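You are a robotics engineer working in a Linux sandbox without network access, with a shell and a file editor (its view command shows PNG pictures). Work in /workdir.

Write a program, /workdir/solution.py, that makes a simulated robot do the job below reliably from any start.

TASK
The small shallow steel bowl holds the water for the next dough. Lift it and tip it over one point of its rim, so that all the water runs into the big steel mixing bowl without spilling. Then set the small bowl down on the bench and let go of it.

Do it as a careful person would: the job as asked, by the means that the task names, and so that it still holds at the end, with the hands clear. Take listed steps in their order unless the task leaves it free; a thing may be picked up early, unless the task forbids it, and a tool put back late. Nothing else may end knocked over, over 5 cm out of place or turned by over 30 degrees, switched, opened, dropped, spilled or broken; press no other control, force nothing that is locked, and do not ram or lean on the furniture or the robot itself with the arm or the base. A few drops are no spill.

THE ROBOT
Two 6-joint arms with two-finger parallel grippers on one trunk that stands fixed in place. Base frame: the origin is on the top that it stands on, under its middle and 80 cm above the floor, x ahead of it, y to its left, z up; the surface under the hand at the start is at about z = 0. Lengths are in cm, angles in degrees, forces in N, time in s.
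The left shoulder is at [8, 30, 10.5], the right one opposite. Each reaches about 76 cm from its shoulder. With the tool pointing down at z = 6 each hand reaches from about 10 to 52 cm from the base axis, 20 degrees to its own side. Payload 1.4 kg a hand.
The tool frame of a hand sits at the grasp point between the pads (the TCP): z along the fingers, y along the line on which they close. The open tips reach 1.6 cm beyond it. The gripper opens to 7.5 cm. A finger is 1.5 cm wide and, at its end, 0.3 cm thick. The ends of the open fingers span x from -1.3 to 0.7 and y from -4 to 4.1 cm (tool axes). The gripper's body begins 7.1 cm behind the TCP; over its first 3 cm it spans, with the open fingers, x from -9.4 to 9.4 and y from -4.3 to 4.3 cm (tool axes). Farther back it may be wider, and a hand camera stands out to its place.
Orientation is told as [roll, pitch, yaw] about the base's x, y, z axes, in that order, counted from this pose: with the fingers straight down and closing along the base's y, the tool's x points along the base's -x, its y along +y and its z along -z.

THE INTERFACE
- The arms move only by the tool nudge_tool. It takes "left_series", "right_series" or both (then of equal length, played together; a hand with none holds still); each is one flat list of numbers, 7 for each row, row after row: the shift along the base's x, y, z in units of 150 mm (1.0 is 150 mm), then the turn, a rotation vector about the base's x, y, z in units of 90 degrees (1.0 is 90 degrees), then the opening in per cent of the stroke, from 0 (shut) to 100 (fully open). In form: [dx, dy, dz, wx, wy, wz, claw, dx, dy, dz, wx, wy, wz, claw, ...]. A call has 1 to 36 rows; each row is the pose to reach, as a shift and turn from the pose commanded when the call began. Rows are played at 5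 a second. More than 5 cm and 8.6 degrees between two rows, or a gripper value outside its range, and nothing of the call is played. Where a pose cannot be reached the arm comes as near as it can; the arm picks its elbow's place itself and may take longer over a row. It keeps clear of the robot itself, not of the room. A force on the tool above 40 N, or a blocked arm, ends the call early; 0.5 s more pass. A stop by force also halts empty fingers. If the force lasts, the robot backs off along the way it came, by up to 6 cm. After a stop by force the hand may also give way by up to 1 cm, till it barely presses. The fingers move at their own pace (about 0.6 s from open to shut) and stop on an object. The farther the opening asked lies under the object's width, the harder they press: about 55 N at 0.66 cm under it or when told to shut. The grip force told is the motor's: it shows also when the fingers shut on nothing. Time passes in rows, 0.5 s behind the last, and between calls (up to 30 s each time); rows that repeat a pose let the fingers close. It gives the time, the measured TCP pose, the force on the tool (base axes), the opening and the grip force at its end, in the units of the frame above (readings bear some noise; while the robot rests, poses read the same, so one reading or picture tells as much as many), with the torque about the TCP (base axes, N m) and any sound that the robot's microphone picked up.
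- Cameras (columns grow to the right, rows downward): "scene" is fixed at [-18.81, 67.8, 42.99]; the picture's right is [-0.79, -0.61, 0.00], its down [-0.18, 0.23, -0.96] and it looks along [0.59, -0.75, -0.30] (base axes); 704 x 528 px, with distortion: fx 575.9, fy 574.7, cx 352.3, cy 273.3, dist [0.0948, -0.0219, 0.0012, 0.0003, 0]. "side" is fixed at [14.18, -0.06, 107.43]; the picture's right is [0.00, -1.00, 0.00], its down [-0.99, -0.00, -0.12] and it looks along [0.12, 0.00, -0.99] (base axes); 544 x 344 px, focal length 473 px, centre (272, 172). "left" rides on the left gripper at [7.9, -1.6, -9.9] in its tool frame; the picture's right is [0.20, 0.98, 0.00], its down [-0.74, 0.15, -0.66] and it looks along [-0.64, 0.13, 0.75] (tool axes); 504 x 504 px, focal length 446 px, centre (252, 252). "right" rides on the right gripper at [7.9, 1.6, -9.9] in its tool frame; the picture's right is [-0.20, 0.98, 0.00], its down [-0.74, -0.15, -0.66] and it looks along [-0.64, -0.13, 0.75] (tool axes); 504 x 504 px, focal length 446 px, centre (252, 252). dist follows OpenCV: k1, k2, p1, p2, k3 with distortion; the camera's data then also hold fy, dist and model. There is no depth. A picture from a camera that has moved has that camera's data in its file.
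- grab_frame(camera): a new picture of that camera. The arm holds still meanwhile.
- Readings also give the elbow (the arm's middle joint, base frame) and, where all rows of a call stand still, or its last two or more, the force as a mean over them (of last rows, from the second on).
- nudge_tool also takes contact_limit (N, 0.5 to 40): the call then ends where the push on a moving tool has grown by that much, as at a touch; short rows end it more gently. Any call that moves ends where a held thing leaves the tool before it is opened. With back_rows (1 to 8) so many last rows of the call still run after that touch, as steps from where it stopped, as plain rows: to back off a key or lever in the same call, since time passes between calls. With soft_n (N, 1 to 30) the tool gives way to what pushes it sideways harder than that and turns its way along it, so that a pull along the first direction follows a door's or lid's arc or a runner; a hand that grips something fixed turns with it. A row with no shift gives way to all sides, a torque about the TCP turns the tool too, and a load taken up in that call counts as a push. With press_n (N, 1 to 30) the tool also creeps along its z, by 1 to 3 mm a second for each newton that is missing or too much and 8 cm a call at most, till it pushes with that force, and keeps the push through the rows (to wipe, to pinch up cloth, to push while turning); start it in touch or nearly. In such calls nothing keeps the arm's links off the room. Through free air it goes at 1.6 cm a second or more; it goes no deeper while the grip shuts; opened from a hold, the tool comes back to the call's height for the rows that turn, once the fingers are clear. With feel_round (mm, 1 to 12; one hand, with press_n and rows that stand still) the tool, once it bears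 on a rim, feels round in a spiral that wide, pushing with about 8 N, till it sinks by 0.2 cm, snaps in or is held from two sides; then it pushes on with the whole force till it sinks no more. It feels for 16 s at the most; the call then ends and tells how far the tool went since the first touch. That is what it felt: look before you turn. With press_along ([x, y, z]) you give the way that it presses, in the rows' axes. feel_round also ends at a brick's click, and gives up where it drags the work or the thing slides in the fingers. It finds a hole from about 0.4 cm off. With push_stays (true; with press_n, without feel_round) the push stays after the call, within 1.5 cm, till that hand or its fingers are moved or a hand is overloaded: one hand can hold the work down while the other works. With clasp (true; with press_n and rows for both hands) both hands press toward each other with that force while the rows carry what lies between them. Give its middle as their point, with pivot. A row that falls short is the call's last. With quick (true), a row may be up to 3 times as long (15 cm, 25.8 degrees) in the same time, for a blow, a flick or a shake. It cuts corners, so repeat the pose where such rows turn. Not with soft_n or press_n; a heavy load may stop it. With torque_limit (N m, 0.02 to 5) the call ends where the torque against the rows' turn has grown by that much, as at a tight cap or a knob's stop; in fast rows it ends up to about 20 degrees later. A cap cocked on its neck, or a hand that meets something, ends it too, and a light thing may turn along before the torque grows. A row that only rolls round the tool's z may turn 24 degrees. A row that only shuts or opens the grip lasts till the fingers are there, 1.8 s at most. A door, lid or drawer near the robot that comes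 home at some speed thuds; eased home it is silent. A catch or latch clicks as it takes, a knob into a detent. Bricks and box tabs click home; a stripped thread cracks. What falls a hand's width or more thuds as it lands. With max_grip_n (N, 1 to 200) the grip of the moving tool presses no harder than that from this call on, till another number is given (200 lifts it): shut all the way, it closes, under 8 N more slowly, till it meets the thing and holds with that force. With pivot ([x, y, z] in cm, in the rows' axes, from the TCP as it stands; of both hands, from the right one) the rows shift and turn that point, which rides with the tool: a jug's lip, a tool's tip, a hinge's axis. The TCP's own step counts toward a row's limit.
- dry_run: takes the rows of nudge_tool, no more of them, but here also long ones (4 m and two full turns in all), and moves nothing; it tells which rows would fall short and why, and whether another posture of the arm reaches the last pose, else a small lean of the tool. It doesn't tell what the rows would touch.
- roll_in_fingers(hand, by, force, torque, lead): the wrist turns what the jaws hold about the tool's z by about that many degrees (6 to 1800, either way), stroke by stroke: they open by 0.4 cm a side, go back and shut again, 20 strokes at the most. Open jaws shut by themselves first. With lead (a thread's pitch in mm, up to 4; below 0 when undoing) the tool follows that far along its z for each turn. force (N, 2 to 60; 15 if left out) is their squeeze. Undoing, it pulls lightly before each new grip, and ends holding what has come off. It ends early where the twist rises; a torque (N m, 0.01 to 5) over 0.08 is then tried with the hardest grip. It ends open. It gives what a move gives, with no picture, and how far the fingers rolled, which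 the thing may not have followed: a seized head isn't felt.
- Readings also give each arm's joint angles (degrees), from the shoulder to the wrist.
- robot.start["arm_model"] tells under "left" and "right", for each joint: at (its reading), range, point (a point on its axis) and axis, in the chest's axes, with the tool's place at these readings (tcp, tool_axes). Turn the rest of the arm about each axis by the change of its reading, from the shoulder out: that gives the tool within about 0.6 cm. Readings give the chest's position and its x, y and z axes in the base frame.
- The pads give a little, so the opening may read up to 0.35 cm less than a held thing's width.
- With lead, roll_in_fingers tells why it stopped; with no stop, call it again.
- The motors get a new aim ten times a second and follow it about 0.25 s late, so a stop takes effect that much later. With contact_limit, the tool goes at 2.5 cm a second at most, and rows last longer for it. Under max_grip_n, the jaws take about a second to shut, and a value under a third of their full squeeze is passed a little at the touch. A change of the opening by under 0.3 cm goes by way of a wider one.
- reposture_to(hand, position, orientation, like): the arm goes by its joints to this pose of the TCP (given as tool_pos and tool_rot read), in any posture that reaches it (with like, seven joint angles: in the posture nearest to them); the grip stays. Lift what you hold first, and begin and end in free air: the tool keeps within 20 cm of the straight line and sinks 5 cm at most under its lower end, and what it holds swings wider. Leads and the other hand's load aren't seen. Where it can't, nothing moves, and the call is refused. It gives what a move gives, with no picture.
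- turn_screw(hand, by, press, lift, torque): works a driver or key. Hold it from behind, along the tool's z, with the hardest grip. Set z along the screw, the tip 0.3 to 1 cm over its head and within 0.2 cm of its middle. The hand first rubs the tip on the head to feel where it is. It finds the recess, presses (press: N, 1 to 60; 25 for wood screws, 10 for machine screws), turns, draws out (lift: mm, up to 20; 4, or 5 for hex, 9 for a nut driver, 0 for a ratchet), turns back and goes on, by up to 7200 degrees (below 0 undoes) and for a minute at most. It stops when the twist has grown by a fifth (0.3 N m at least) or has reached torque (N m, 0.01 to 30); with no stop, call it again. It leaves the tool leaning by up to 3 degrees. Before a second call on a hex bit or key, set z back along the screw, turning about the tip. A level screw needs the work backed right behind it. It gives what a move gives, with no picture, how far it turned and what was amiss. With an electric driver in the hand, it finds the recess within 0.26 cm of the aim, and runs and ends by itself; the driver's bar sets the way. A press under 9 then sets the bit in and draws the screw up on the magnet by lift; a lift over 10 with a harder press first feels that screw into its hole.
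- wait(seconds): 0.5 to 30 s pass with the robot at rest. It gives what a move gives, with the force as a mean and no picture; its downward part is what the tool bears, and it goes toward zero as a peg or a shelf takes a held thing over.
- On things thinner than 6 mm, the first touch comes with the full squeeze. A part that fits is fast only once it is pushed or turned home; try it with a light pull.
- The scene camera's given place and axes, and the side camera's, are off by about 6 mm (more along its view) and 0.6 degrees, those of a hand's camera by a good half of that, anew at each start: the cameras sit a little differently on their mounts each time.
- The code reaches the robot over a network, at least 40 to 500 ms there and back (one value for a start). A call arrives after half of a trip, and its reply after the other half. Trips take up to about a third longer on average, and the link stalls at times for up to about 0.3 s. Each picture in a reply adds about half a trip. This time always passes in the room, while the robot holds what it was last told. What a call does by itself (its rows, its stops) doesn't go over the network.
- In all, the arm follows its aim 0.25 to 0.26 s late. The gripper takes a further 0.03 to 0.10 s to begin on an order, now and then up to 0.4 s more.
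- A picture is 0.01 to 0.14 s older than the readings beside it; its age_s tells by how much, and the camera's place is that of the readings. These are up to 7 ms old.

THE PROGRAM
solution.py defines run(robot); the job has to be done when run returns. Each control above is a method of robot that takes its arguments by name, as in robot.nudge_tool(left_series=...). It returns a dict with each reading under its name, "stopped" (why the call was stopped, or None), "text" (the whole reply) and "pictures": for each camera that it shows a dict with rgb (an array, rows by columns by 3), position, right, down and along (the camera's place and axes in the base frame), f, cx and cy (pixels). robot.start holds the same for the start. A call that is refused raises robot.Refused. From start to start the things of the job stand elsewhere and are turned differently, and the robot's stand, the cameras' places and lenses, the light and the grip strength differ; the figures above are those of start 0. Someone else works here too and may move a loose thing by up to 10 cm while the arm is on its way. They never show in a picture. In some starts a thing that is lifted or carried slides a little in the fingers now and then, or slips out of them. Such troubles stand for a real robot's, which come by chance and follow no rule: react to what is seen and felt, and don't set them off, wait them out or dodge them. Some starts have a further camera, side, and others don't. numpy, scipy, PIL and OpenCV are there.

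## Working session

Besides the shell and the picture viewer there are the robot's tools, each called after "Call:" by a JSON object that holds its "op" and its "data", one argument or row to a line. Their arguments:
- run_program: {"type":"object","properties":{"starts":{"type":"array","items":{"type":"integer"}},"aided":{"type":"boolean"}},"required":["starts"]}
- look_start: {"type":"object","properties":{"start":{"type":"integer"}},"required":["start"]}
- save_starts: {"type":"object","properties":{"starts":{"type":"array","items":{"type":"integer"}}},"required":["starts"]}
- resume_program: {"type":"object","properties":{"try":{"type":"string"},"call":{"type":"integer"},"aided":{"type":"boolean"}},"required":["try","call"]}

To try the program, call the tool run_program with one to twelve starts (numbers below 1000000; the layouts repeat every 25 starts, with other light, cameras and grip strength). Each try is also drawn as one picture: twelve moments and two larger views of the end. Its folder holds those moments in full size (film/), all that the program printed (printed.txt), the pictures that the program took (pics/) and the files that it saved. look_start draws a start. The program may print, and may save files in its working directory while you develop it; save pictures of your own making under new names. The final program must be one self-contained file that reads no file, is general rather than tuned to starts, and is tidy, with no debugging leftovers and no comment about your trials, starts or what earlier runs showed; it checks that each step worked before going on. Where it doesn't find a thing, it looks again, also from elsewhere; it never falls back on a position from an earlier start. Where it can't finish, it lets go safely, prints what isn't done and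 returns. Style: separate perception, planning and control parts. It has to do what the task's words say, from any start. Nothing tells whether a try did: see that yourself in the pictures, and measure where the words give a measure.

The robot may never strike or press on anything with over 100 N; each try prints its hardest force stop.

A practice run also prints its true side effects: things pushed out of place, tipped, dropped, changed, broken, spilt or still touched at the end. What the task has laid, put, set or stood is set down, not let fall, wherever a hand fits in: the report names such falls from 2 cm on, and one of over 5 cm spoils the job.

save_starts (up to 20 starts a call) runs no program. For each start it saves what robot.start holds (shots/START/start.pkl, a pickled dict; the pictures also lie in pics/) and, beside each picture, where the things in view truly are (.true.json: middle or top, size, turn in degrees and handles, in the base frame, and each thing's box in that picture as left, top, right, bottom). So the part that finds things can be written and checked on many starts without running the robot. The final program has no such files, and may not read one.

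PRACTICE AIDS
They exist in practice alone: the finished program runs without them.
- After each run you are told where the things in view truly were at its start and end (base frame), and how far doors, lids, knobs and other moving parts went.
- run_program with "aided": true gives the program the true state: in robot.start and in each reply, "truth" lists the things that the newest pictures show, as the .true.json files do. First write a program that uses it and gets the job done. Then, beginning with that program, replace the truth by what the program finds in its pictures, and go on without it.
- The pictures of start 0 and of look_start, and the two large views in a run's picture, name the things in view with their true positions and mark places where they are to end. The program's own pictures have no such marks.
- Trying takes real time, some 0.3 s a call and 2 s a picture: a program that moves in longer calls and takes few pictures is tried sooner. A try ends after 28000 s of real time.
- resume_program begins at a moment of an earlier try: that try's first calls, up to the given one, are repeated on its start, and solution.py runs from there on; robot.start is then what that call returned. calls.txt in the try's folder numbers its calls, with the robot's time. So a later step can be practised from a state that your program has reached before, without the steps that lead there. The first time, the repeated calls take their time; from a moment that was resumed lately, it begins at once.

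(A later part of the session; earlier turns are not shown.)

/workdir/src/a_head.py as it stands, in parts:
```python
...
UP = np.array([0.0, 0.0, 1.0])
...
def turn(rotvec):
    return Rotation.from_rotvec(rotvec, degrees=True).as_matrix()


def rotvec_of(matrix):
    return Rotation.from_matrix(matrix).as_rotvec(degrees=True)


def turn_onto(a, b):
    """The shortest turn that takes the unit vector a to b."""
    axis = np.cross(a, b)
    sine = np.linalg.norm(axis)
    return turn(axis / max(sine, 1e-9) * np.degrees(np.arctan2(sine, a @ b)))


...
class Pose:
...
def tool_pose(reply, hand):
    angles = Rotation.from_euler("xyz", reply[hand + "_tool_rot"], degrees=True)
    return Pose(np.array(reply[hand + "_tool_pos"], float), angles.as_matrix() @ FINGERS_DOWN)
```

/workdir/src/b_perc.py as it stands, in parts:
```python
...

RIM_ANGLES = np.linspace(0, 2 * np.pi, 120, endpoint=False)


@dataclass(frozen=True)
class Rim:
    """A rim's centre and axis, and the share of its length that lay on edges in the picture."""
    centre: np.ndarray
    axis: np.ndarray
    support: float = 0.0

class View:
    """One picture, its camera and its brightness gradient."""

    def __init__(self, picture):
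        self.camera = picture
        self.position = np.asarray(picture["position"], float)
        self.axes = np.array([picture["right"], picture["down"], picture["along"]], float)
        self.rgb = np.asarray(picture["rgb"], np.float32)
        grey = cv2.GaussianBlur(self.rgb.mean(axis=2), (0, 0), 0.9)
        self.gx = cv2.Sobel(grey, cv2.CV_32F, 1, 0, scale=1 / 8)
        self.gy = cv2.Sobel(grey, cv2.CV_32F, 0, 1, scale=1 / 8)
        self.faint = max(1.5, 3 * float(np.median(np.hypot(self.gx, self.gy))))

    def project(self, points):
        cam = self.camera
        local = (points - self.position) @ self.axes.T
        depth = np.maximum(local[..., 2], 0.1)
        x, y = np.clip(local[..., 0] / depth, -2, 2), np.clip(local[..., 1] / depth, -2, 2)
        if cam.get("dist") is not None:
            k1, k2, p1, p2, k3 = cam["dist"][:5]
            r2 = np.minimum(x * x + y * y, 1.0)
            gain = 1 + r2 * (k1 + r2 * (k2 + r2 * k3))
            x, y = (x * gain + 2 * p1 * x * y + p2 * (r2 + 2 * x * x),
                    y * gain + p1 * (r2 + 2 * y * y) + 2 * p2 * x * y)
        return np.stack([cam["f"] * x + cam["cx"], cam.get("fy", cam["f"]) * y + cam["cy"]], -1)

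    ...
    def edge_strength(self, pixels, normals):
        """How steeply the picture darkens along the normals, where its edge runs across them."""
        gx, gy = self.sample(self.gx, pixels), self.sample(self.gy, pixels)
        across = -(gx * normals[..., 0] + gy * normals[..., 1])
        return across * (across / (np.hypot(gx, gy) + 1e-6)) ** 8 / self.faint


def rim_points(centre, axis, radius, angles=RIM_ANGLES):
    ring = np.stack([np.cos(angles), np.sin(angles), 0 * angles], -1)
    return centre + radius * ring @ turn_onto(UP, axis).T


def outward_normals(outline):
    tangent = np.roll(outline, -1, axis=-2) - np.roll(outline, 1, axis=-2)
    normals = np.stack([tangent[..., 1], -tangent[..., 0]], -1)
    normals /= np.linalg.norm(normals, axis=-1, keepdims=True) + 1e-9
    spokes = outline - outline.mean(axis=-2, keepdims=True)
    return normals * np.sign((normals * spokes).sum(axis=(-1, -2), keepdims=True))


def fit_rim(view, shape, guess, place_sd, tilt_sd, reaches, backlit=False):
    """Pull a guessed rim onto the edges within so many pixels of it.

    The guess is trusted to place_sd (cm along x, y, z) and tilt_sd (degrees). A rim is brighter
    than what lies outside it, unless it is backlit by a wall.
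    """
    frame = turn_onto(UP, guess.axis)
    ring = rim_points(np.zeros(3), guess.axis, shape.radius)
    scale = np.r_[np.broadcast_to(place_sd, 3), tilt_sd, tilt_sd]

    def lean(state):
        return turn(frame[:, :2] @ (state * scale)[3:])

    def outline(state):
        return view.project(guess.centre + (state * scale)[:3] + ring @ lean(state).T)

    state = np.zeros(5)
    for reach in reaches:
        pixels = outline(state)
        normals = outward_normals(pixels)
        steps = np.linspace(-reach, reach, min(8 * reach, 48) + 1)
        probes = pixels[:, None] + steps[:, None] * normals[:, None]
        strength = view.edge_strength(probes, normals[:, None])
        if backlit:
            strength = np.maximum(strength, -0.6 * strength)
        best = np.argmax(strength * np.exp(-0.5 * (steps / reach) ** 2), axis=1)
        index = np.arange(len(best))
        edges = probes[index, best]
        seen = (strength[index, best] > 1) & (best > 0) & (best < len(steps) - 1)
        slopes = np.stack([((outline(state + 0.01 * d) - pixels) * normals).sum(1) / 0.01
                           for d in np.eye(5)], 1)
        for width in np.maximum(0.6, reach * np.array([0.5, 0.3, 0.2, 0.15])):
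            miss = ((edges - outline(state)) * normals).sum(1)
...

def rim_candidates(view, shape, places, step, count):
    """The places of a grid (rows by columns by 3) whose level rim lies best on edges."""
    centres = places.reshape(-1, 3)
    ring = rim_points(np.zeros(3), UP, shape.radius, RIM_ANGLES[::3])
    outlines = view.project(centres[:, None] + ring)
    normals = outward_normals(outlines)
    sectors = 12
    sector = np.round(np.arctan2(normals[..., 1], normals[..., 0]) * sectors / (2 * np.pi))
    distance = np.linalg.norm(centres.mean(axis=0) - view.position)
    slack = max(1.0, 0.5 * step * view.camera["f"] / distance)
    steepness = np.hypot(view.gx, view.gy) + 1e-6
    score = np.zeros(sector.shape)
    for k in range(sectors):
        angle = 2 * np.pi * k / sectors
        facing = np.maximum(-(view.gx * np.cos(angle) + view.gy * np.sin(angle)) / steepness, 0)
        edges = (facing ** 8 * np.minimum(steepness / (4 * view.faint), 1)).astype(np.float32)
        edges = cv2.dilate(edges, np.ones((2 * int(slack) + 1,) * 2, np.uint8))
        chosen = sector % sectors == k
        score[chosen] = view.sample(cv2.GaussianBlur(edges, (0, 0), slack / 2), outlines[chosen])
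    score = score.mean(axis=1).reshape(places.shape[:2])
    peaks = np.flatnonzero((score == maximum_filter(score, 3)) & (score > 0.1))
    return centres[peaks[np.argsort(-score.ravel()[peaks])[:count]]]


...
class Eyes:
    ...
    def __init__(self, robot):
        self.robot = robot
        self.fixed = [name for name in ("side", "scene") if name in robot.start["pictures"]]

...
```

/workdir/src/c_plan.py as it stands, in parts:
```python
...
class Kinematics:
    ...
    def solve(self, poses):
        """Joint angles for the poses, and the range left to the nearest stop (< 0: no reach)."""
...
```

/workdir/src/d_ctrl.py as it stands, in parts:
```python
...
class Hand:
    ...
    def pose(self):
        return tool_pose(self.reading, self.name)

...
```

View /workdir/v/a.png

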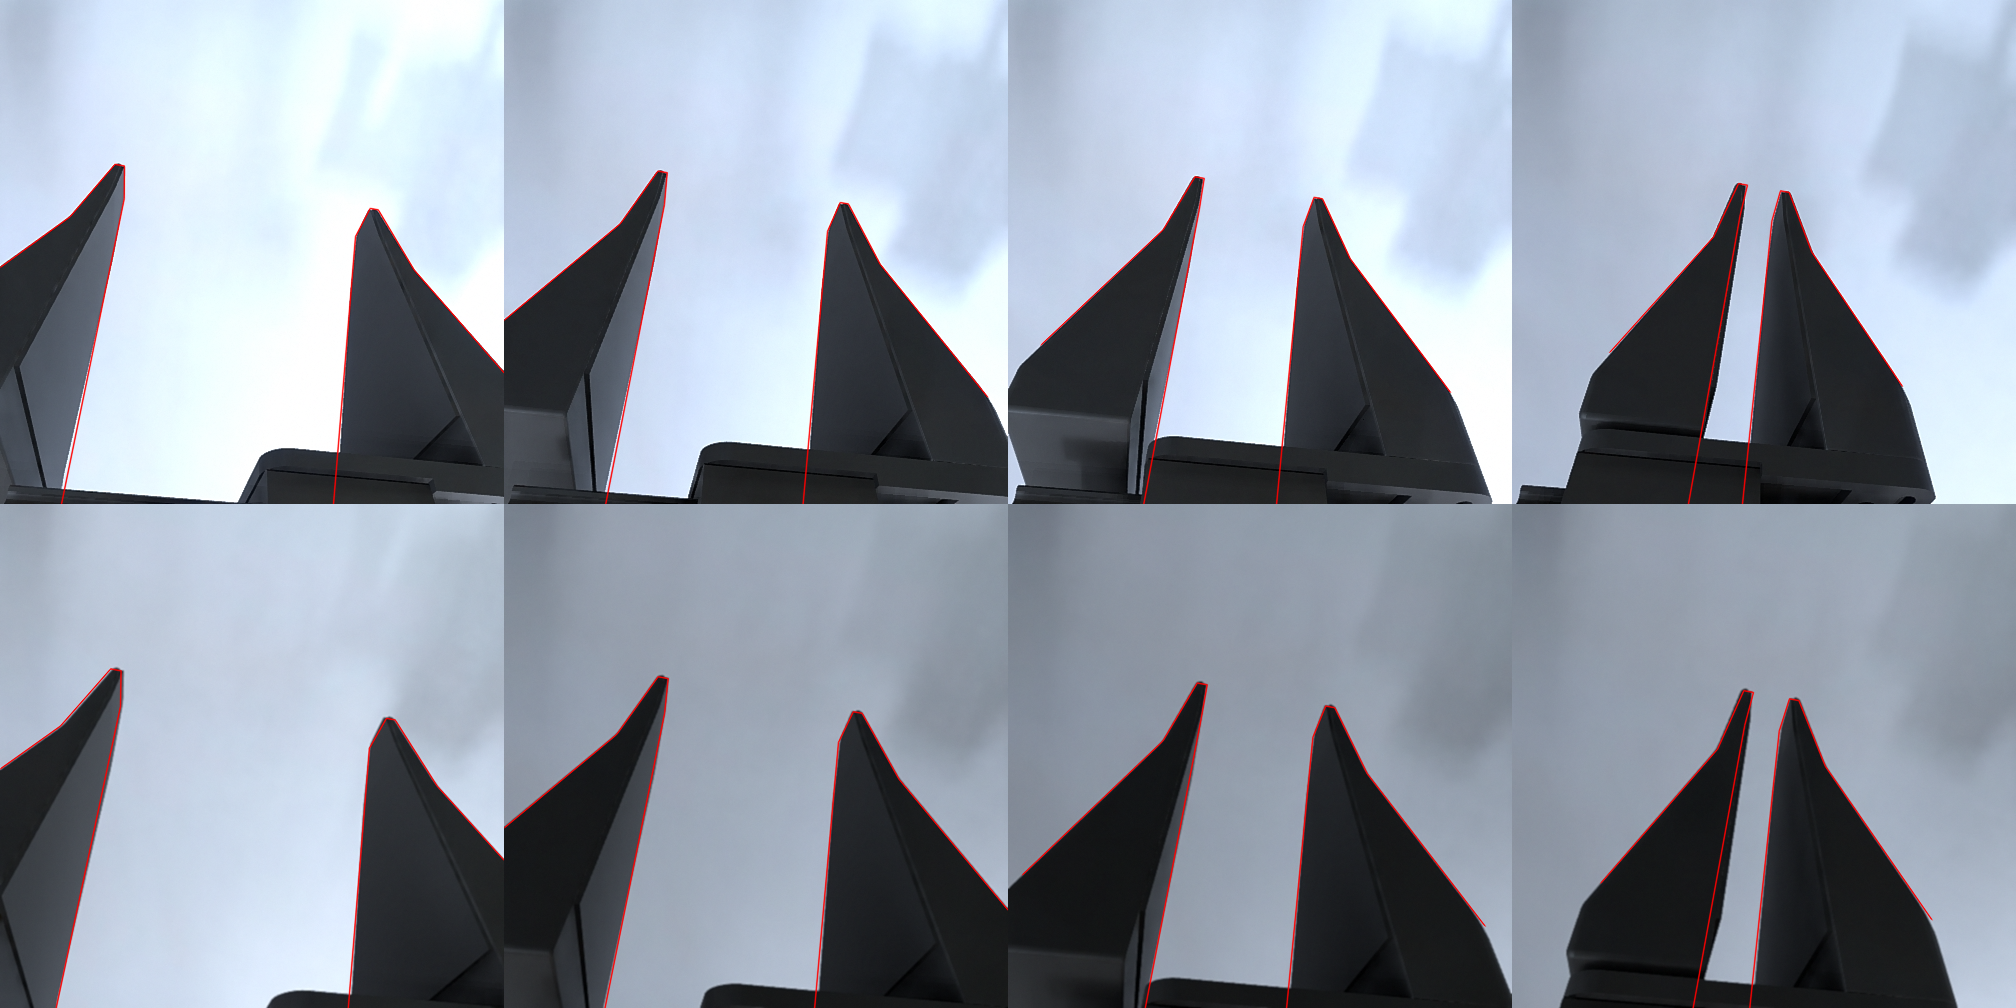

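```bash
cd /workdir && cat t6.py && time python3 t6.py n 0 | tail -30
```

```text
import pickle,os,glob,json,time,sys
exec(open('src/a_head.py').read()+open('src/b_perc.py').read()+open('src/c_plan.py').read())
def clutter(P,poses,th):
    j,_=P.arm.solve(poses); p,R,_,_=P.arm.forward(j); H=(p[:,None]+HAND_BALLS[:,:3]@R.transpose(0,2,1)); r=HAND_BALLS[:,3]
    o=np.array(th['sunflower oil bottle']['centre']); b=o+[-18,27,-1.7]; t=o+[-40,20,-13.7]
    d1=segment_distance(H,o*[1,1,0],o*[1,1,0]+24*UP)-4-r
    d2=np.linalg.norm(np.maximum(np.abs(H-b)-[13.7,10.9,12],0),axis=-1)-r
    d3=np.linalg.norm(H-t-[0,0,2],axis=-1)-3.7-r
    return np.round([d1.min(),d2.min(),d3.min()],1)
mode=sys.argv[1]; rng=np.random.default_rng(int(sys.argv[2]))
for s in range(25):
    if s==16: continue
    d=pickle.load(open(f'shots/{s}/start.pkl','rb')); th={}
    for f in glob.glob(f'shots/{s}/pics/*.true.json'):
        for t in json.load(open(f))['things']: th[t['name']]=t
    big=np.r_[th['steel mixing bowl']['centre'][:2],12.5]; sm=np.r_[th['small steel bowl']['centre'][:2],4.1]
    sh=10*turn(rng.uniform(0,360)*UP)[:,0]
    if mode=='s': sm=sm+sh
    if mode=='b': big=big+sh
    P=Planner(Kinematics(d,'left')); t0=time.time()
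    out='%2d r %2.0f R %2.0f gap %2.0f '%(s,flat_distance(sm,P.arm.base),flat_distance(big,P.arm.base),flat_distance(sm,big))
    gs=P.grips(sm,big)
    if not gs: print(out,'NO GRIP'); continue
    ra,g=gs[0]; H=g.hold(); rb,b=P.pours(big,H)[0]; low=level_frame(sm+HOVER*UP,g.heading); st=P.stopovers(low,b.bowl(0),H,big); t1=time.time()
    if not st: print(out,'NO STOP',g); continue
    rs,stop=st[0]; gp=level_frame(sm,g.heading)@H
    p1=P.samples(tool_pose(d,'left'),g.lookout(sm),8); p2=[x@H for x in P.samples(low,stop)+P.samples(stop,b.bowl(0))]
    print(out,'grip %3.0f s%2d l%.0f h%4.0f'%(ra,g.side,g.lean,(g.heading-bearing(P.arm.base-sm))),'| pour %3.0f off %.1f h%4.0f sw%4.0f lip%4.0f'%(rb,flat_distance(b.spot,big),b.heading-bearing(big-P.arm.base),b.swivel,b.lip_side),'| stop %3.0f d %2.0f appr %3.0f'%(rs,flat_distance(stop.p,sm),P.room([p1],big)[0]),clutter(P,p1,th),clutter(P,[gp]+p2,th),'%.1fs'%(t1-t0))
 0 r 20 R 48 gap 33  grip  24 s-1 l35 h  97 | pour  23 off 1.5 h-105 sw  30 lip  20 | stop  21 d  2 appr  10 [ 8.3 18.1 29.6] [31.2 29.1 30. ] 1.3s
 1 r 32 R 33 gap 36  grip  23 s-1 l35 h 105 | pour  22 off 1.5 h-120 sw  60 lip   0 | stop  22 d  2 appr  10 [11.  26.1 35.9] [17.4 28.4 35.7] 1.3s
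 2 r 18 R 52 gap 35  grip  24 s-1 l35 h 105 | pour  23 off 1.5 h-120 sw  30 lip  20 | stop  20 d  4 appr   9 [ 7.9 14.5 26.7] [36.1 26.9 28.9] 1.3s
 3 r 25 R 43 gap 36  grip  24 s-1 l35 h 112 | pour  23 off 1.5 h-105 sw  30 lip  20 | stop  23 d  1 appr   8 [ 7.4 16.9 27.7] [20.9 22.2 27.9] 1.3s
 4 r 29 R 52 gap 41  grip  24 s-1 l35 h 112 | pour  23 off 1.5 h-120 sw  30 lip  20 | stop  23 d  1 appr  11 [ 5.8 12.4 25.8] [17.4 15.5 22.7] 1.3s
 5 r 29 R 42 gap 35  grip  24 s-1 l35 h  98 | pour  23 off 1.5 h-105 sw  30 lip  20 | stop  23 d  1 appr   9 [ 8.8 21.8 33.1] [21.1 23.1 28.8] 1.3s
 6 r 23 R 39 gap 28  grip  21 s-1 l35 h  15 | pour  22 off 1.5 h-105 sw  30 lip  20 | stop  22 d  1 appr  14 [ 8.2 15.6 20.5] [30.1 14.7 14.4] 1.3s
 7 r 16 R 42 gap 32  grip  23 s-1 l35 h 105 | pour  23 off 1.5 h-105 sw  30 lip  20 | stop  19 d  6 appr  12 [ 8.7 18.2 29.2] [31.2 28.9 29.3] 1.3s
 8 r 26 R 42 gap 26  grip  23 s 1 l35 h -68 | pour  23 off 1.5 h 105 sw -30 lip -20 | stop  23 d  0 appr  10 [ 7.5 12.7 21.2] [15.8 10.8 16.1] 1.3s
 9 r 18 R 41 gap 35  grip  23 s-1 l35 h 105 | pour  23 off 1.5 h -90 sw  30 lip   0 | stop  20 d  4 appr  11 [12.  24.  29.4] [27.3 26.7 29.7] 1.3s
10 r 16 R 37 gap 38  grip  22 s-1 l35 h 105 | pour  22 off 1.5 h-135 sw  90 lip   0 | stop  18 d  6 appr  10 [12.2 24.3 29.6] [26.1 27.6 29.8] 1.3s
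11 r 20 R 49 gap 41  grip  24 s-1 l35 h  98 | pour  23 off 1.5 h-120 sw  30 lip  20 | stop  20 d  2 appr  10 [ 8.  16.6 24.1] [24.1 22.2 24.2] 1.4s
12 r 32 R 36 gap 41  grip  23 s 1 l35 h -52 | pour  22 off 1.5 h  90 sw -60 lip  -0 | stop  23 d  2 appr  10 [10.4 15.1 25.5] [18.3 15.2 21.1] 1.3s
13 r 31 R 42 gap 35  grip  24 s-1 l35 h  60 | pour  23 off 1.5 h-105 sw  30 lip  20 | stop  23 d  1 appr  10 [ 6.7 16.3 24.1] [19.2 17.5 19.8] 1.3s
14 r 25 R 47 gap 33  grip  24 s-1 l35 h 112 | pour  23 off 1.5 h-105 sw  30 lip  20 | stop  23 d  1 appr   8 [ 2.9 17.9 32.8] [22.  25.9 31.2] 1.3s
15 r 27 R 49 gap 31  grip  24 s-1 l35 h  98 | pour  23 off 1.5 h-105 sw  30 lip  20 | stop  23 d  1 appr  13 [ 7.7 18.7 30.1] [32.2 24.5 28.8] 1.3s
17 r 29 R 40 gap 29  grip  24 s-1 l35 h  15 | pour  23 off 1.5 h -90 sw  30 lip   0 | stop  23 d  1 appr  12 [12.6 20.8 26.2] [25.5 19.9 21.2] 1.3s
18 r 16 R 40 gap 31  grip  22 s-1 l35 h 105 | pour  23 off 1.5 h-120 sw  30 lip  20 | stop  19 d  6 appr  10 [13.9 28.  37.2] [35.4 37.7 38.3] 1.3s
19 r 21 R 36 gap 42  grip  24 s-1 l35 h 112 | pour  23 off 1.5 h -90 sw  30 lip   0 | stop  23 d  1 appr  14 [18.9  3.5 11.9] [19.8 19.2 23. ] 1.3s
20 r 21 R 41 gap 26  grip  19 s 1 l35 h-105 | pour  22 off 1.5 h 105 sw -60 lip  -0 | stop  21 d  1 appr  13 [ 9.2 21.1 25.7] [19.7 16.6 20.2] 1.3s
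21 r 18 R 43 gap 37  grip  24 s-1 l35 h 105 | pour  23 off 1.5 h-105 sw  30 lip  20 | stop  20 d  4 appr   9 [ 7.7 12.2 22. ] [26.7 18.6 22.1] 1.3s
22 r 29 R 39 gap 36  grip  24 s-1 l35 h  82 | pour  23 off 1.5 h -90 sw  30 lip   0 | stop  23 d  1 appr  11 [11.4 25.9 32.7] [21.5 27.5 31.8] 1.3s
23 r 32 R 38 gap 44  grip  24 s-1 l35 h  75 | pour  23 off 1.5 h -90 sw  30 lip   0 | stop  23 d  2 appr   9 [10.9 22.4 29.8] [16.5 23.3 28.6] 1.3s
24 r 22 R 43 gap 28  grip  20 s-1 l35 h  15 | pour  23 off 1.5 h-105 sw  30 lip  20 | stop  22 d  0 appr  13 [ 3.6 12.8 19.6] [25.2 11.9 13.2] 1.3s
real	0m33.043s
user	0m32.967s
sys	0m0.171s
```

```bash
cd /workdir && sed "s/open('src\/c_plan.py').read())/open('src\/c_plan.py').read().replace('for side in (1, -1)','for side in (1,)'))/" t6.py > t6p.py && python3 t6p.py n 0 & sleep 1; cd /workdir; python3 t6p.py s 1 > v/s1.txt; wait; echo; cat v/s1.txt
```

```text
 0 r 20 R 48 gap 33  grip  19 s 1 l35 h-105 | pour  23 off 1.5 h 120 sw -30 lip -20 | stop  21 d  2 appr   9 [ 7.6 16.1 21.5] [16.4 11.4 15.3] 0.8s
 1 r 32 R 33 gap 36  grip  23 s 1 l35 h -22 | pour  21 off 1.5 h  90 sw -60 lip  -0 | stop  23 d  2 appr  13 [10.7 18.8 26.4] [12.  14.1 24.3] 0.8s
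 2 r 18 R 52 gap 35  grip  18 s 1 l35 h-112 | pour  23 off 1.5 h 120 sw -30 lip -20 | stop  20 d  4 appr   9 [ 7.4 12.4 19.7] [20.5 13.7 12.8] 0.8s
 3 r 25 R 43 gap 36  grip  22 s 1 l35 h -15 | pour  22 off 1.5 h  90 sw -30 lip -20 | stop  23 d  1 appr  11 [ 8.4 12.4 20. ] [15.7 10.4 17.8] 0.8s
 4 r 29 R 52 gap 41  grip  23 s 1 l35 h -15 | pour  23 off 1.5 h 105 sw -60 lip -20 | stop  23 d  1 appr  14 [ 6.9 10.1 20.2] [11.3  7.9 16.8] 0.8s
 5 r 29 R 42 gap 35  grip  23 s 1 l35 h -68 | pour  22 off 1.5 h 120 sw -90 lip  -0 | stop  23 d  1 appr  10 [ 8.3 14.4 24. ] [18.8 13.3 19.3] 0.8s
 6 r 23 R 39 gap 28  grip  21 s 1 l35 h -15 | pour  22 off 1.5 h  90 sw -60 lip  -0 | stop  22 d  1 appr  14 [ 8.5 16.8 24.2] [20.6 15.7 21.7] 0.8s
 7 r 16 R 42 gap 32  grip  16 s 1 l35 h-112 | pour  22 off 1.5 h 120 sw -90 lip  -0 | stop  19 d  6 appr  12 [ 7.8 15.7 20. ] [19.3 10.5 13.4] 0.8s
 8 r 26 R 42 gap 26  grip  23 s 1 l35 h -68 | pour  23 off 1.5 h 105 sw -30 lip -20 | stop  23 d  0 appr  10 [ 7.5 12.7 21.2] [15.8 10.8 16.1] 0.8s
 9 r 18 R 41 gap 35  grip  18 s 1 l35 h-112 | pour  23 off 1.5 h  90 sw -30 lip  -0 | stop  20 d  4 appr  11 [10.7 13.6 19.6] [14.9 11.1 14.2] 0.9s
10 r 16 R 37 gap 38  grip  15 s 1 l35 h-113 | pour  22 off 1.5 h  90 sw -60 lip  -0 | stop  17 d  6 appr   9 [10.9 14.2 19.9] [17.6 11.3 14.7] 0.9s
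11 r 20 R 49 gap 41  grip  19 s 1 l35 h-112 | pour  23 off 1.5 h 120 sw -30 lip -20 | stop  21 d  2 appr   9 [ 7.5  8.2 16. ] [14.   3.4  9.6] 0.8s
12 r 32 R 36 gap 41  grip  23 s 1 l35 h -52 | pour  22 off 1.5 h  90 sw -60 lip  -0 | stop  23 d  2 appr  10 [10.4 15.1 25.5] [18.3 15.2 21.1] 0.8s
13 r 31 R 42 gap 35  grip  23 s 1 l35 h -68 | pour  22 off 1.5 h 120 sw -90 lip  -0 | stop  23 d  1 appr  10 [ 6.8  8.  19.7] [14.8  6.8 14.3] 0.9s
14 r 25 R 47 gap 33  grip  22 s 1 l35 h -15 | pour  23 off 1.5 h 120 sw -60 lip -20 | stop  23 d  1 appr  11 [ 3.4 16.3 24.8] [15.1 15.5 21.8] 1.0s
15 r 27 R 49 gap 31  grip  23 s 1 l35 h -68 | pour  23 off 1.5 h 105 sw -60 lip -20 | stop  23 d  1 appr  14 [ 7.4 17.2 27.9] [21.  17.8 23.3] 0.9s
17 r 29 R 40 gap 29  grip  23 s 1 l35 h -68 | pour  22 off 1.5 h 120 sw -90 lip  -0 | stop  23 d  1 appr  11 [11.1 20.3 29.2] [18.7 19.3 25. ] 0.8s
18 r 16 R 40 gap 31  grip  15 s 1 l35 h-112 | pour  22 off 1.5 h 120 sw -90 lip  -0 | stop  19 d  6 appr  10 [12.4 24.3 27.6] [22.8 19.2 22.5] 0.9s
19 r 21 R 36 gap 42  grip  19 s 1 l35 h-105 | pour  22 off 1.5 h  90 sw -60 lip  -0 | stop  22 d  1 appr  11 [25.8  3.6 11.6] [17.5  7.3 10.6] 0.8s
20 r 21 R 41 gap 26  grip  19 s 1 l35 h-105 | pour  22 off 1.5 h 105 sw -60 lip  -0 | stop  21 d  1 appr  13 [ 9.2 21.1 25.7] [19.7 16.6 20.2] 0.8s
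21 r 18 R 43 gap 37  grip  17 s 1 l35 h-112 | pour  22 off 1.5 h  90 sw -60 lip -20 | stop  20 d  4 appr   9 [ 7.4  6.7 14.9] [13.5  1.4  7.6] 0.8s
22 r 29 R 39 gap 36  grip  23 s 1 l35 h -68 | pour  22 off 1.5 h  90 sw -60 lip  -0 | stop  23 d  1 appr  12 [10.5 14.3 24.1] [13.8 12.9 19.6] 0.9s
23 r 32 R 38 gap 44  grip  23 s 1 l35 h -30 | pour  22 off 1.5 h  90 sw -60 lip  -0 | stop  23 d  2 appr  10 [10.3 13.7 22. ] [15.5 12.2 19.4] 0.8s
24 r 22 R 43 gap 28  grip  20 s 1 l35 h -15 | pour  23 off 1.5 h 120 sw -30 lip -20 | stop  22 d  0 appr  13 [ 3.7 16.  23.2] [13.9 13.2 20.4] 0.8s

 0 r 12 R 48 gap 37  grip   5 s 1 l35 h-112 | pour  23 off 1.5 h 120 sw -30 lip -20 | stop   8 d 10 appr   7 [ 8.7 16.9 20.9] [21.7 15.3 14.4] 0.8s
 1 r 42 R 33 gap 39  grip  23 s 1 l35 h -22 | pour  21 off 1.5 h  90 sw -60 lip  -0 | stop  20 d  8 appr  12 [ 9.6 21.1 33. ] [13.1 17.7 30.2] 0.8s
 2 r 21 R 52 gap 42  grip  19 s 1 l35 h-105 | pour  23 off 1.5 h 120 sw -30 lip -20 | stop  21 d  1 appr   9 [ 7.3  8.4 16.7] [13.4  3.2  9.3] 0.8s
 3 r 34 R 43 gap 35  grip  23 s 1 l35 h -30 | pour  22 off 1.5 h  90 sw -30 lip -20 | stop  23 d  0 appr  10 [ 7.  13.8 25.2] [13.5 12.8 21.1] 0.8s
 4 r 26 R 52 gap 50  grip  23 s 1 l35 h -68 | pour  23 off 1.5 h 105 sw -60 lip -20 | stop  23 d  0 appr  13 [ 6.9 -0.2 12.8] [11.8 -0.7  6. ] 0.8s
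 5 r 20 R 42 gap 39  grip  19 s 1 l35 h-105 | pour  22 off 1.5 h 120 sw -90 lip  -0 | stop  21 d  2 appr  10 [ 8.4 10.7 17.5] [17.3  7.  11.6] 0.8s
 6 r 31 R 39 gap 21  grip  23 s 1 l35 h -68 | pour  22 off 1.5 h  90 sw -60 lip  -0 | stop  18 d  8 appr  12 [ 7.  17.6 29.9] [19.5 19.1 28. ] 0.8s
 7 r  7 R 42 gap 39  NO GRIP
 8 r 18 R 42 gap 26  grip  18 s 1 l35 h-112 | pour  23 off 1.5 h 105 sw -30 lip -20 | stop  19 d  4 appr   9 [ 7.9 16.4 21. ] [17.5 13.2 14.5] 0.9s
 9 r 28 R 41 gap 35  grip  23 s 1 l35 h -68 | pour  23 off 1.5 h  90 sw -30 lip  -0 | stop  23 d  2 appr  11 [10.3 12.  21.8] [11.6 10.2 16.8] 0.9s
10 r 16 R 37 gap 28  grip  15 s 1 l35 h-112 | pour  22 off 1.5 h  90 sw -60 lip  -0 | stop  18 d  6 appr   9 [12.6 25.6 28.1] [23.  20.5 22.9] 0.8s
11 r 10 R 49 gap 42  grip   1 s 1 l35 h-105 | pour  23 off 1.5 h 120 sw -30 lip -20 | stop  -1 d 12 appr   5 [ 8.7 11.5 16.7] [14.2 10.2 10.7] 0.8s
12 r 30 R 36 gap 47  grip  23 s 1 l35 h -68 | pour  22 off 1.5 h  90 sw -60 lip  -0 | stop  24 d  0 appr   9 [ 9.8  6.5 17.7] [17.6  6.9 12.5] 0.8s
13 r 34 R 42 gap 26  grip  23 s 1 l35 h -52 | pour  22 off 1.5 h 120 sw -90 lip  -0 | stop  24 d  0 appr  10 [ 6.6 16.4 27.9] [10.2 16.2 23.6] 1.1s
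14 r 20 R 47 gap 43  grip  19 s 1 l35 h-105 | pour  23 off 1.5 h 120 sw -60 lip -20 | stop  21 d  2 appr   9 [ 2.5  7.  17. ] [ 9.4  2.2 10.8] 0.9s
15 r 17 R 49 gap 35  grip  18 s 1 l35 h-112 | pour  23 off 1.5 h 105 sw -60 lip -20 | stop  19 d  5 appr  14 [ 8.  17.2 22.7] [22.2 17.2 16.5] 0.8s
17 r 36 R 40 gap 38  grip  23 s 1 l35 h -60 | pour  22 off 1.5 h 120 sw -90 lip  -0 | stop  23 d  2 appr  10 [ 9.5 14.  26.8] [12.1 12.6 22.6] 0.9s
18 r  8 R 40 gap 38  grip  -6 s 1 l25 h-112 | pour  21 off 1.5 h 105 sw -60 lip -20 | stop   4 d 14 appr   1 [11.6 17.4 22.2] [18.4 13.5 18.6] 0.8s
19 r 30 R 36 gap 51  grip  23 s 1 l35 h -68 | pour  22 off 1.5 h  90 sw -60 lip  -0 | stop  24 d  0 appr  12 [28.4  2.7 10.7] [14.   5.7  7.1] 0.8s
20 r 19 R 41 gap 36  grip  18 s 1 l35 h-112 | pour  22 off 1.5 h 105 sw -60 lip  -0 | stop  20 d  3 appr  13 [ 8.4 11.1 17.7] [16.6  6.9 11.7] 0.8s
21 r 22 R 43 gap 27  grip  19 s 1 l35 h-105 | pour  22 off 1.5 h  90 sw -60 lip -20 | stop  22 d  0 appr   9 [ 7.2 12.1 20.4] [19.4 12.5 13.8] 0.8s
22 r 30 R 39 gap 45  grip  23 s 1 l35 h -68 | pour  22 off 1.5 h  90 sw -60 lip  -0 | stop  23 d  0 appr  12 [ 9.6  5.5 16.8] [14.4  6.2 11.7] 0.8s
23 r 23 R 38 gap 43  grip  21 s 1 l35 h -15 | pour  22 off 1.5 h  90 sw -60 lip  -0 | stop  22 d  3 appr  11 [11.1 15.2 21.9] [19.  14.1 21.2] 0.8s
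24 r 32 R 43 gap 26  grip  24 s 1 l35 h -52 | pour  23 off 1.5 h 120 sw -30 lip -20 | stop  23 d  2 appr  12 [ 1.9 15.4 27.9] [12.5 14.7 23.5] 0.8s
```

```bash
cd /workdir && python3 - <<'E'
s=open('src/b_perc.py').read()
old=s[s.index('def outward_normals'):s.index('def rim_candidates')]
new='''def outward_normals(outline):
    tangent = np.roll(outline, -1, axis=-2) - np.roll(outline, 1, axis=-2)
    normals = np.stack([tangent[..., 1], -tangent[..., 0]], -1)
    area = (normals * outline).sum(axis=(-1, -2), keepdims=True)
    return normals * np.sign(area) / (np.linalg.norm(normals, axis=-1, keepdims=True) + 1e-9)


def fit_outline(view, outline, size, reaches, darkening, brightening):
    """Pull a closed outline onto the edges within so many pixels of it, reach after reach.

    outline(state) gives its pixels; the state counts in standard deviations from the guess. Edges
    weigh by whether the picture darkens or brightens outward. Gives the state and the support.
    """
    state = np.zeros(size)
    for reach in reaches:
        pixels = outline(state)
        normals = outward_normals(pixels)
        steps = np.linspace(-reach, reach, min(8 * reach, 48) + 1)
        probes = pixels[:, None] + steps[:, None] * normals[:, None]
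        strength = view.edge_strength(probes, normals[:, None])
        strength = np.maximum(darkening * strength, -brightening * strength)
        best = np.argmax(strength * np.exp(-0.5 * (steps / reach) ** 2), axis=1)
        index = np.arange(len(best))
        edges = probes[index, best]
        seen = (strength[index, best] > 1) & (best > 0) & (best < len(steps) - 1)
        slopes = np.stack([((outline(state + 0.01 * d) - pixels) * normals).sum(1) / 0.01
                           for d in np.eye(size)], 1)
        for width in np.maximum(0.6, reach * np.array([0.5, 0.3, 0.2, 0.15])):
            miss = ((edges - outline(state)) * normals).sum(1)
            weight = seen / (1 + (miss / width) ** 2) ** 2 / (2 * width) ** 2
            state = state + np.linalg.solve(slopes.T @ (slopes * weight[:, None]) + np.eye(size),
                                            slopes.T @ (weight * miss) - state)
    miss = ((edges - outline(state)) * normals).sum(1)
    return state, np.mean(seen & (np.abs(miss) < 1.0))


def fit_rim(view, shape, guess, place_sd, tilt_sd, reaches, backlit=False):
    """The rim near a guess that is trusted to place_sd (cm along x, y, z) and tilt_sd (degrees).

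    A rim is brighter than what lies outside it, unless it is backlit by a wall.
    """
    frame = turn_onto(UP, guess.axis)
    ring = rim_points(np.zeros(3), guess.axis, shape.radius)
    scale = np.r_[np.broadcast_to(place_sd, 3), tilt_sd, tilt_sd]

    def lean(state):
        return turn(frame[:, :2] @ (state * scale)[3:])

    def outline(state):
        return view.project(guess.centre + (state * scale)[:3] + ring @ lean(state).T)

    state, support = fit_outline(view, outline, 5, reaches, 1.0, 0.6 * backlit)
    return Rim(guess.centre + (state * scale)[:3], lean(state) @ guess.axis, support)


def fit_mount(picture, tool, gap):
    """Where a hand's camera truly sits, from the fingers that it sees against something bright.

    Gives its pose in the frame that the picture states for it, and the support.
    """
    corners = FINGER_OUTLINE + [0, gap / 2, 0]
    finger = np.vstack([np.linspace(a, b, count, endpoint=False)
                        for a, b, count in zip(corners, corners[1:], (16, 5, 3, 10, 16))])
    fingers = np.vstack([finger[::-1] * [1, -1, 1], finger]) @ tool.R.T + tool.p
    view = View(picture)
    stated = view.pose

    def mount(state):
        return Pose(state[:3] * [0.4, 0.4, 0.8], turn(0.3 * state[3:]))

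    def outline(state):
        view.pose = stated @ mount(state)
        return view.project(fingers)

    state, support = fit_outline(view, outline, 6, (48, 32, 20, 12, 6, 3, 2), 0.0, 1.0)
    return mount(state), support


'''
s=s.replace(old,new)
s=s.replace('''    def __init__(self, picture):
        self.camera = picture
        self.position = np.asarray(picture["position"], float)
        self.axes = np.array([picture["right"], picture["down"], picture["along"]], float)
        self.rgb = np.asarray(picture["rgb"], np.float32)
        grey = cv2.GaussianBlur(self.rgb.mean(axis=2), (0, 0), 0.9)
''','''    def __init__(self, picture, mount=Pose(np.zeros(3), np.eye(3))):
        self.camera = picture
        axes = np.array([picture["right"], picture["down"], picture["along"]], float)
        self.pose = Pose(np.asarray(picture["position"], float), axes.T) @ mount
        grey = cv2.GaussianBlur(np.asarray(picture["rgb"], np.float32).mean(axis=2), (0, 0), 0.9)
''')
s=s.replace("local = (points - self.position) @ self.axes.T","local = (points - self.pose.p) @ self.pose.R").replace("view.position","view.pose.p")
s=s.replace('''endpoint=False)


@dataclass''','''endpoint=False)

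# A finger as its hand's camera sees it (tool frame, y from the pad on): along the pad's far edge,
# across the tip and down the finger's back.
FINGER_OUTLINE = np.array([(-3.05, 0.09, -1.0), (-0.46, -0.04, 1.73), (0.78, -0.05, 1.6),
                           (0.78, 0.22, 1.6), (0.65, 0.74, -0.84), (0.53, 2.38, -4.5)])


@dataclass''',1)
open('src/b_perc.py','w').write(s)
E
cat > tf.py <<'E'
import pickle,time,glob
exec(open('src/a_head.py').read()+open('src/b_perc.py').read())
np.set_printoptions(precision=2,suppress=True,linewidth=200)
for s in (5,7,12,9):
    for r,p in pickle.load(open(f'runs/007_start{s}/fingers.pkl','rb')):
        t=time.time();m,sup=fit_mount(p,tool_pose(r,'left'),r['left_finger_gap'])
        print(s,r['left_finger_gap'],m.p,rotvec_of(m.R),round(sup,2),round(time.time()-t,2))
A=[]
for s in range(39):
    if s==16: continue
    d=pickle.load(open(f'shots/{s}/start.pkl','rb'))
    m,sup=fit_mount(d['pictures']['left'],tool_pose(d,'left'),d['left_finger_gap'])
    print('start',s,m.p,rotvec_of(m.R),round(sup,2)); A.append(np.r_[m.p,sup])
for run in glob.glob('runs/005*'):
    for n,kw,o,last in pickle.load(open(run+'/log.pkl','rb')):
        if n=='grab_frame' and kw['camera']=='left' and last['left_finger_gap']>2:
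            m,sup=fit_mount(o['pictures']['left'],tool_pose(last,'left'),last['left_finger_gap']); print(run,m.p,rotvec_of(m.R),round(sup,2))
E
python3 tf.py
```

```text
5 7.51 [ 0.09 -0.2   0.3 ] [0.1  0.06 0.26] 0.85 0.03
5 5.32 [ 0.05 -0.28  0.3 ] [-0.    0.1   0.34] 0.94 0.03
5 3.42 [ 0.07 -0.32  0.26] [-0.08  0.15  0.21] 0.88 0.03
5 1.1 [ 0.05 -0.28  0.19] [-0.05  0.14 -0.03] 0.68 0.03
7 7.49 [ 0.24 -0.56 -0.41] [0.17 0.05 0.18] 0.9 0.03
7 5.28 [ 0.24 -0.57 -0.33] [0.11 0.05 0.24] 0.96 0.03
7 3.39 [ 0.22 -0.61 -0.25] [0.01 0.06 0.22] 0.94 0.03
7 1.1 [ 0.19 -0.66  0.19] [0.04 0.19 0.13] 0.78 0.03
12 7.52 [ 0.05 -0.36  1.13] [ 0.14 -0.01  0.06] 0.83 0.03
12 5.28 [ 0.05 -0.42  1.23] [0.03 0.01 0.15] 0.93 0.03
12 3.42 [ 0.04 -0.44  1.15] [-0.11  0.04  0.1 ] 0.9 0.03
12 1.11 [ 0.02 -0.24 -0.1 ] [-0.04 -0.17 -0.19] 0.56 0.03
9 7.51 [ 0.19  0.14 -0.11] [-0.01  0.08  0.25] 0.91 0.03
9 5.29 [ 0.19  0.09 -0.03] [-0.13  0.1   0.34] 0.96 0.03
9 3.38 [0.19 0.06 0.09] [-0.17  0.1   0.25] 0.92 0.03
9 1.1 [0.15 0.   0.37] [-0.13  0.12  0.07] 0.76 0.03
start 0 [ 0.39 -0.   -0.23] [-0.01  0.05 -0.03] 0.09
start 1 [ 0.   -0.02 -0.58] [0.   0.   0.02] 0.04
start 2 [ 0.27 -0.06  0.11] [0.03 0.05 0.03] 0.12
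start 3 [ 0.05 -0.09 -0.3 ] [ 0.01  0.01 -0.01] 0.13
start 4 [ 0.45 -0.16 -0.1 ] [ 0.01  0.06 -0.02] 0.06
start 5 [-0.08 -0.41 -0.44] [ 0.06 -0.01  0.03] 0.15
start 6 [ 0.14 -0.16 -0.19] [ 0.02  0.02 -0.  ] 0.04
start 7 [ 0.16 -0.1  -0.12] [ 0.01  0.02 -0.01] 0.03
start 8 [ 0.38 -0.18 -0.05] [0.02 0.06 0.01] 0.06
start 9 [ 0.17 -0.21 -0.88] [ 0.02  0.02 -0.02] 0.1
start 10 [-0.03 -0.11 -0.8 ] [0.02 0.   0.04] 0.09
start 11 [ 0.26 -0.09 -0.12] [ 0.01  0.04 -0.01] 0.05
start 12 [ 0.01 -0.22 -0.42] [ 0.02  0.   -0.01] 0.08
start 13 [-0.1  -0.04 -0.14] [ 0.01 -0.01 -0.  ] 0.07
start 14 [ 0.16 -0.42 -0.31] [0.06 0.02 0.02] 0.2
start 15 [ 0.14 -0.04  0.11] [-0.    0.02  0.01] 0.06
start 17 [-0.14 -0.35 -0.46] [ 0.03 -0.02 -0.01] 0.12
start 18 [ 0.46 -0.11 -0.21] [0.02 0.08 0.  ] 0.07
start 19 [-0.06  0.22 -0.07] [0.01 0.03 0.1 ] 0.29
start 20 [ 0.31 -0.14 -0.28] [ 0.02  0.04 -0.01] 0.09
start 21 [ 0.3  -0.21 -0.04] [ 0.02  0.04 -0.01] 0.06
start 22 [ 0.04 -0.3  -0.5 ] [0.02 0.01 0.01] 0.08
start 23 [ 0.11 -0.22 -0.59] [0.02 0.02 0.01] 0.07
start 24 [-0.05 -0.25 -0.7 ] [ 0.04 -0.01 -0.01] 0.1
start 25 [ 0.45 -0.05  0.03] [-0.    0.06 -0.01] 0.07
start 26 [-0.   -0.46 -0.52] [0.07 0.01 0.01] 0.11
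start 27 [ 0.14 -0.12 -0.19] [0.05 0.04 0.04] 0.12
start 28 [ 0.46 -0.12 -0.16] [ 0.01  0.07 -0.01] 0.05
start 29 [-0.03 -0.26 -0.4 ] [0.03 0.   0.01] 0.1
start 30 [-0.06 -0.45 -0.37] [ 0.06 -0.    0.02] 0.12
start 31 [ 0.32 -0.26 -0.73] [ 0.04  0.04 -0.02] 0.12
start 32 [ 0.36 -0.14  0.04] [ 0.01  0.05 -0.  ] 0.05
start 33 [ 0.18 -0.35 -0.63] [ 0.04  0.03 -0.  ] 0.1
start 34 [ 0.42 -0.14  0.06] [ 0.02  0.05 -0.05] 0.11
start 35 [ 0.03 -0.27 -0.72] [ 0.03 -0.   -0.  ] 0.09
start 36 [ 0.14 -0.08  0.05] [ 0.01  0.02 -0.01] 0.05
start 37 [-0.17 -0.3  -0.35] [ 0.03 -0.03 -0.  ] 0.09
start 38 [0.45 0.03 0.2 ] [-0.01  0.06  0.  ] 0.08
runs/005_start4 [ 0.16 -0.54  0.08] [ 0.09 -0.01  0.05] 0.28
runs/005_start4 [ 0.09 -0.64 -0.08] [0.   0.06 0.16] 0.73
runs/005_start4 [ 0.08 -0.63  0.04] [-0.05  0.07  0.23] 0.83
runs/005_start4 [ 0.15 -0.59  0.3 ] [0.1  0.05 0.05] 0.34
runs/005_start7 [ 0.2  -0.11  0.16] [ 0.03  0.02 -0.06] 0.11
runs/005_start7 [ 0.25 -0.65 -0.24] [0.03 0.16 0.24] 0.82
runs/005_start7 [ 0.23 -0.71 -0.1 ] [-0.    0.12  0.2 ] 0.73
runs/005_start7 [ 0.22 -0.23  0.28] [ 0.03  0.03 -0.  ] 0.11
runs/005_start12 [ 0.14 -0.16 -0.4 ] [-0.    0.03  0.04] 0.19
runs/005_start12 [ 0.01 -0.39  1.38] [-0.12  0.02  0.19] 0.66
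runs/005_start12 [ 0.02 -0.03  0.34] [-0.01  0.07  0.08] 0.35
runs/005_start12 [ 0.21 -0.19 -0.29] [0.   0.04 0.07] 0.21
runs/005_start0 [-0.24 -0.29 -0.34] [ 0.03 -0.06 -0.05] 0.27
runs/005_start0 [-0.28 -0.53 -0.62] [-0.02  0.09  0.1 ] 0.84
runs/005_start0 [-0.26 -0.51 -0.61] [-0.03  0.07  0.05] 0.85
runs/005_start0 [ 0.11  0.01 -0.28] [0.   0.02 0.01] 0.14
```

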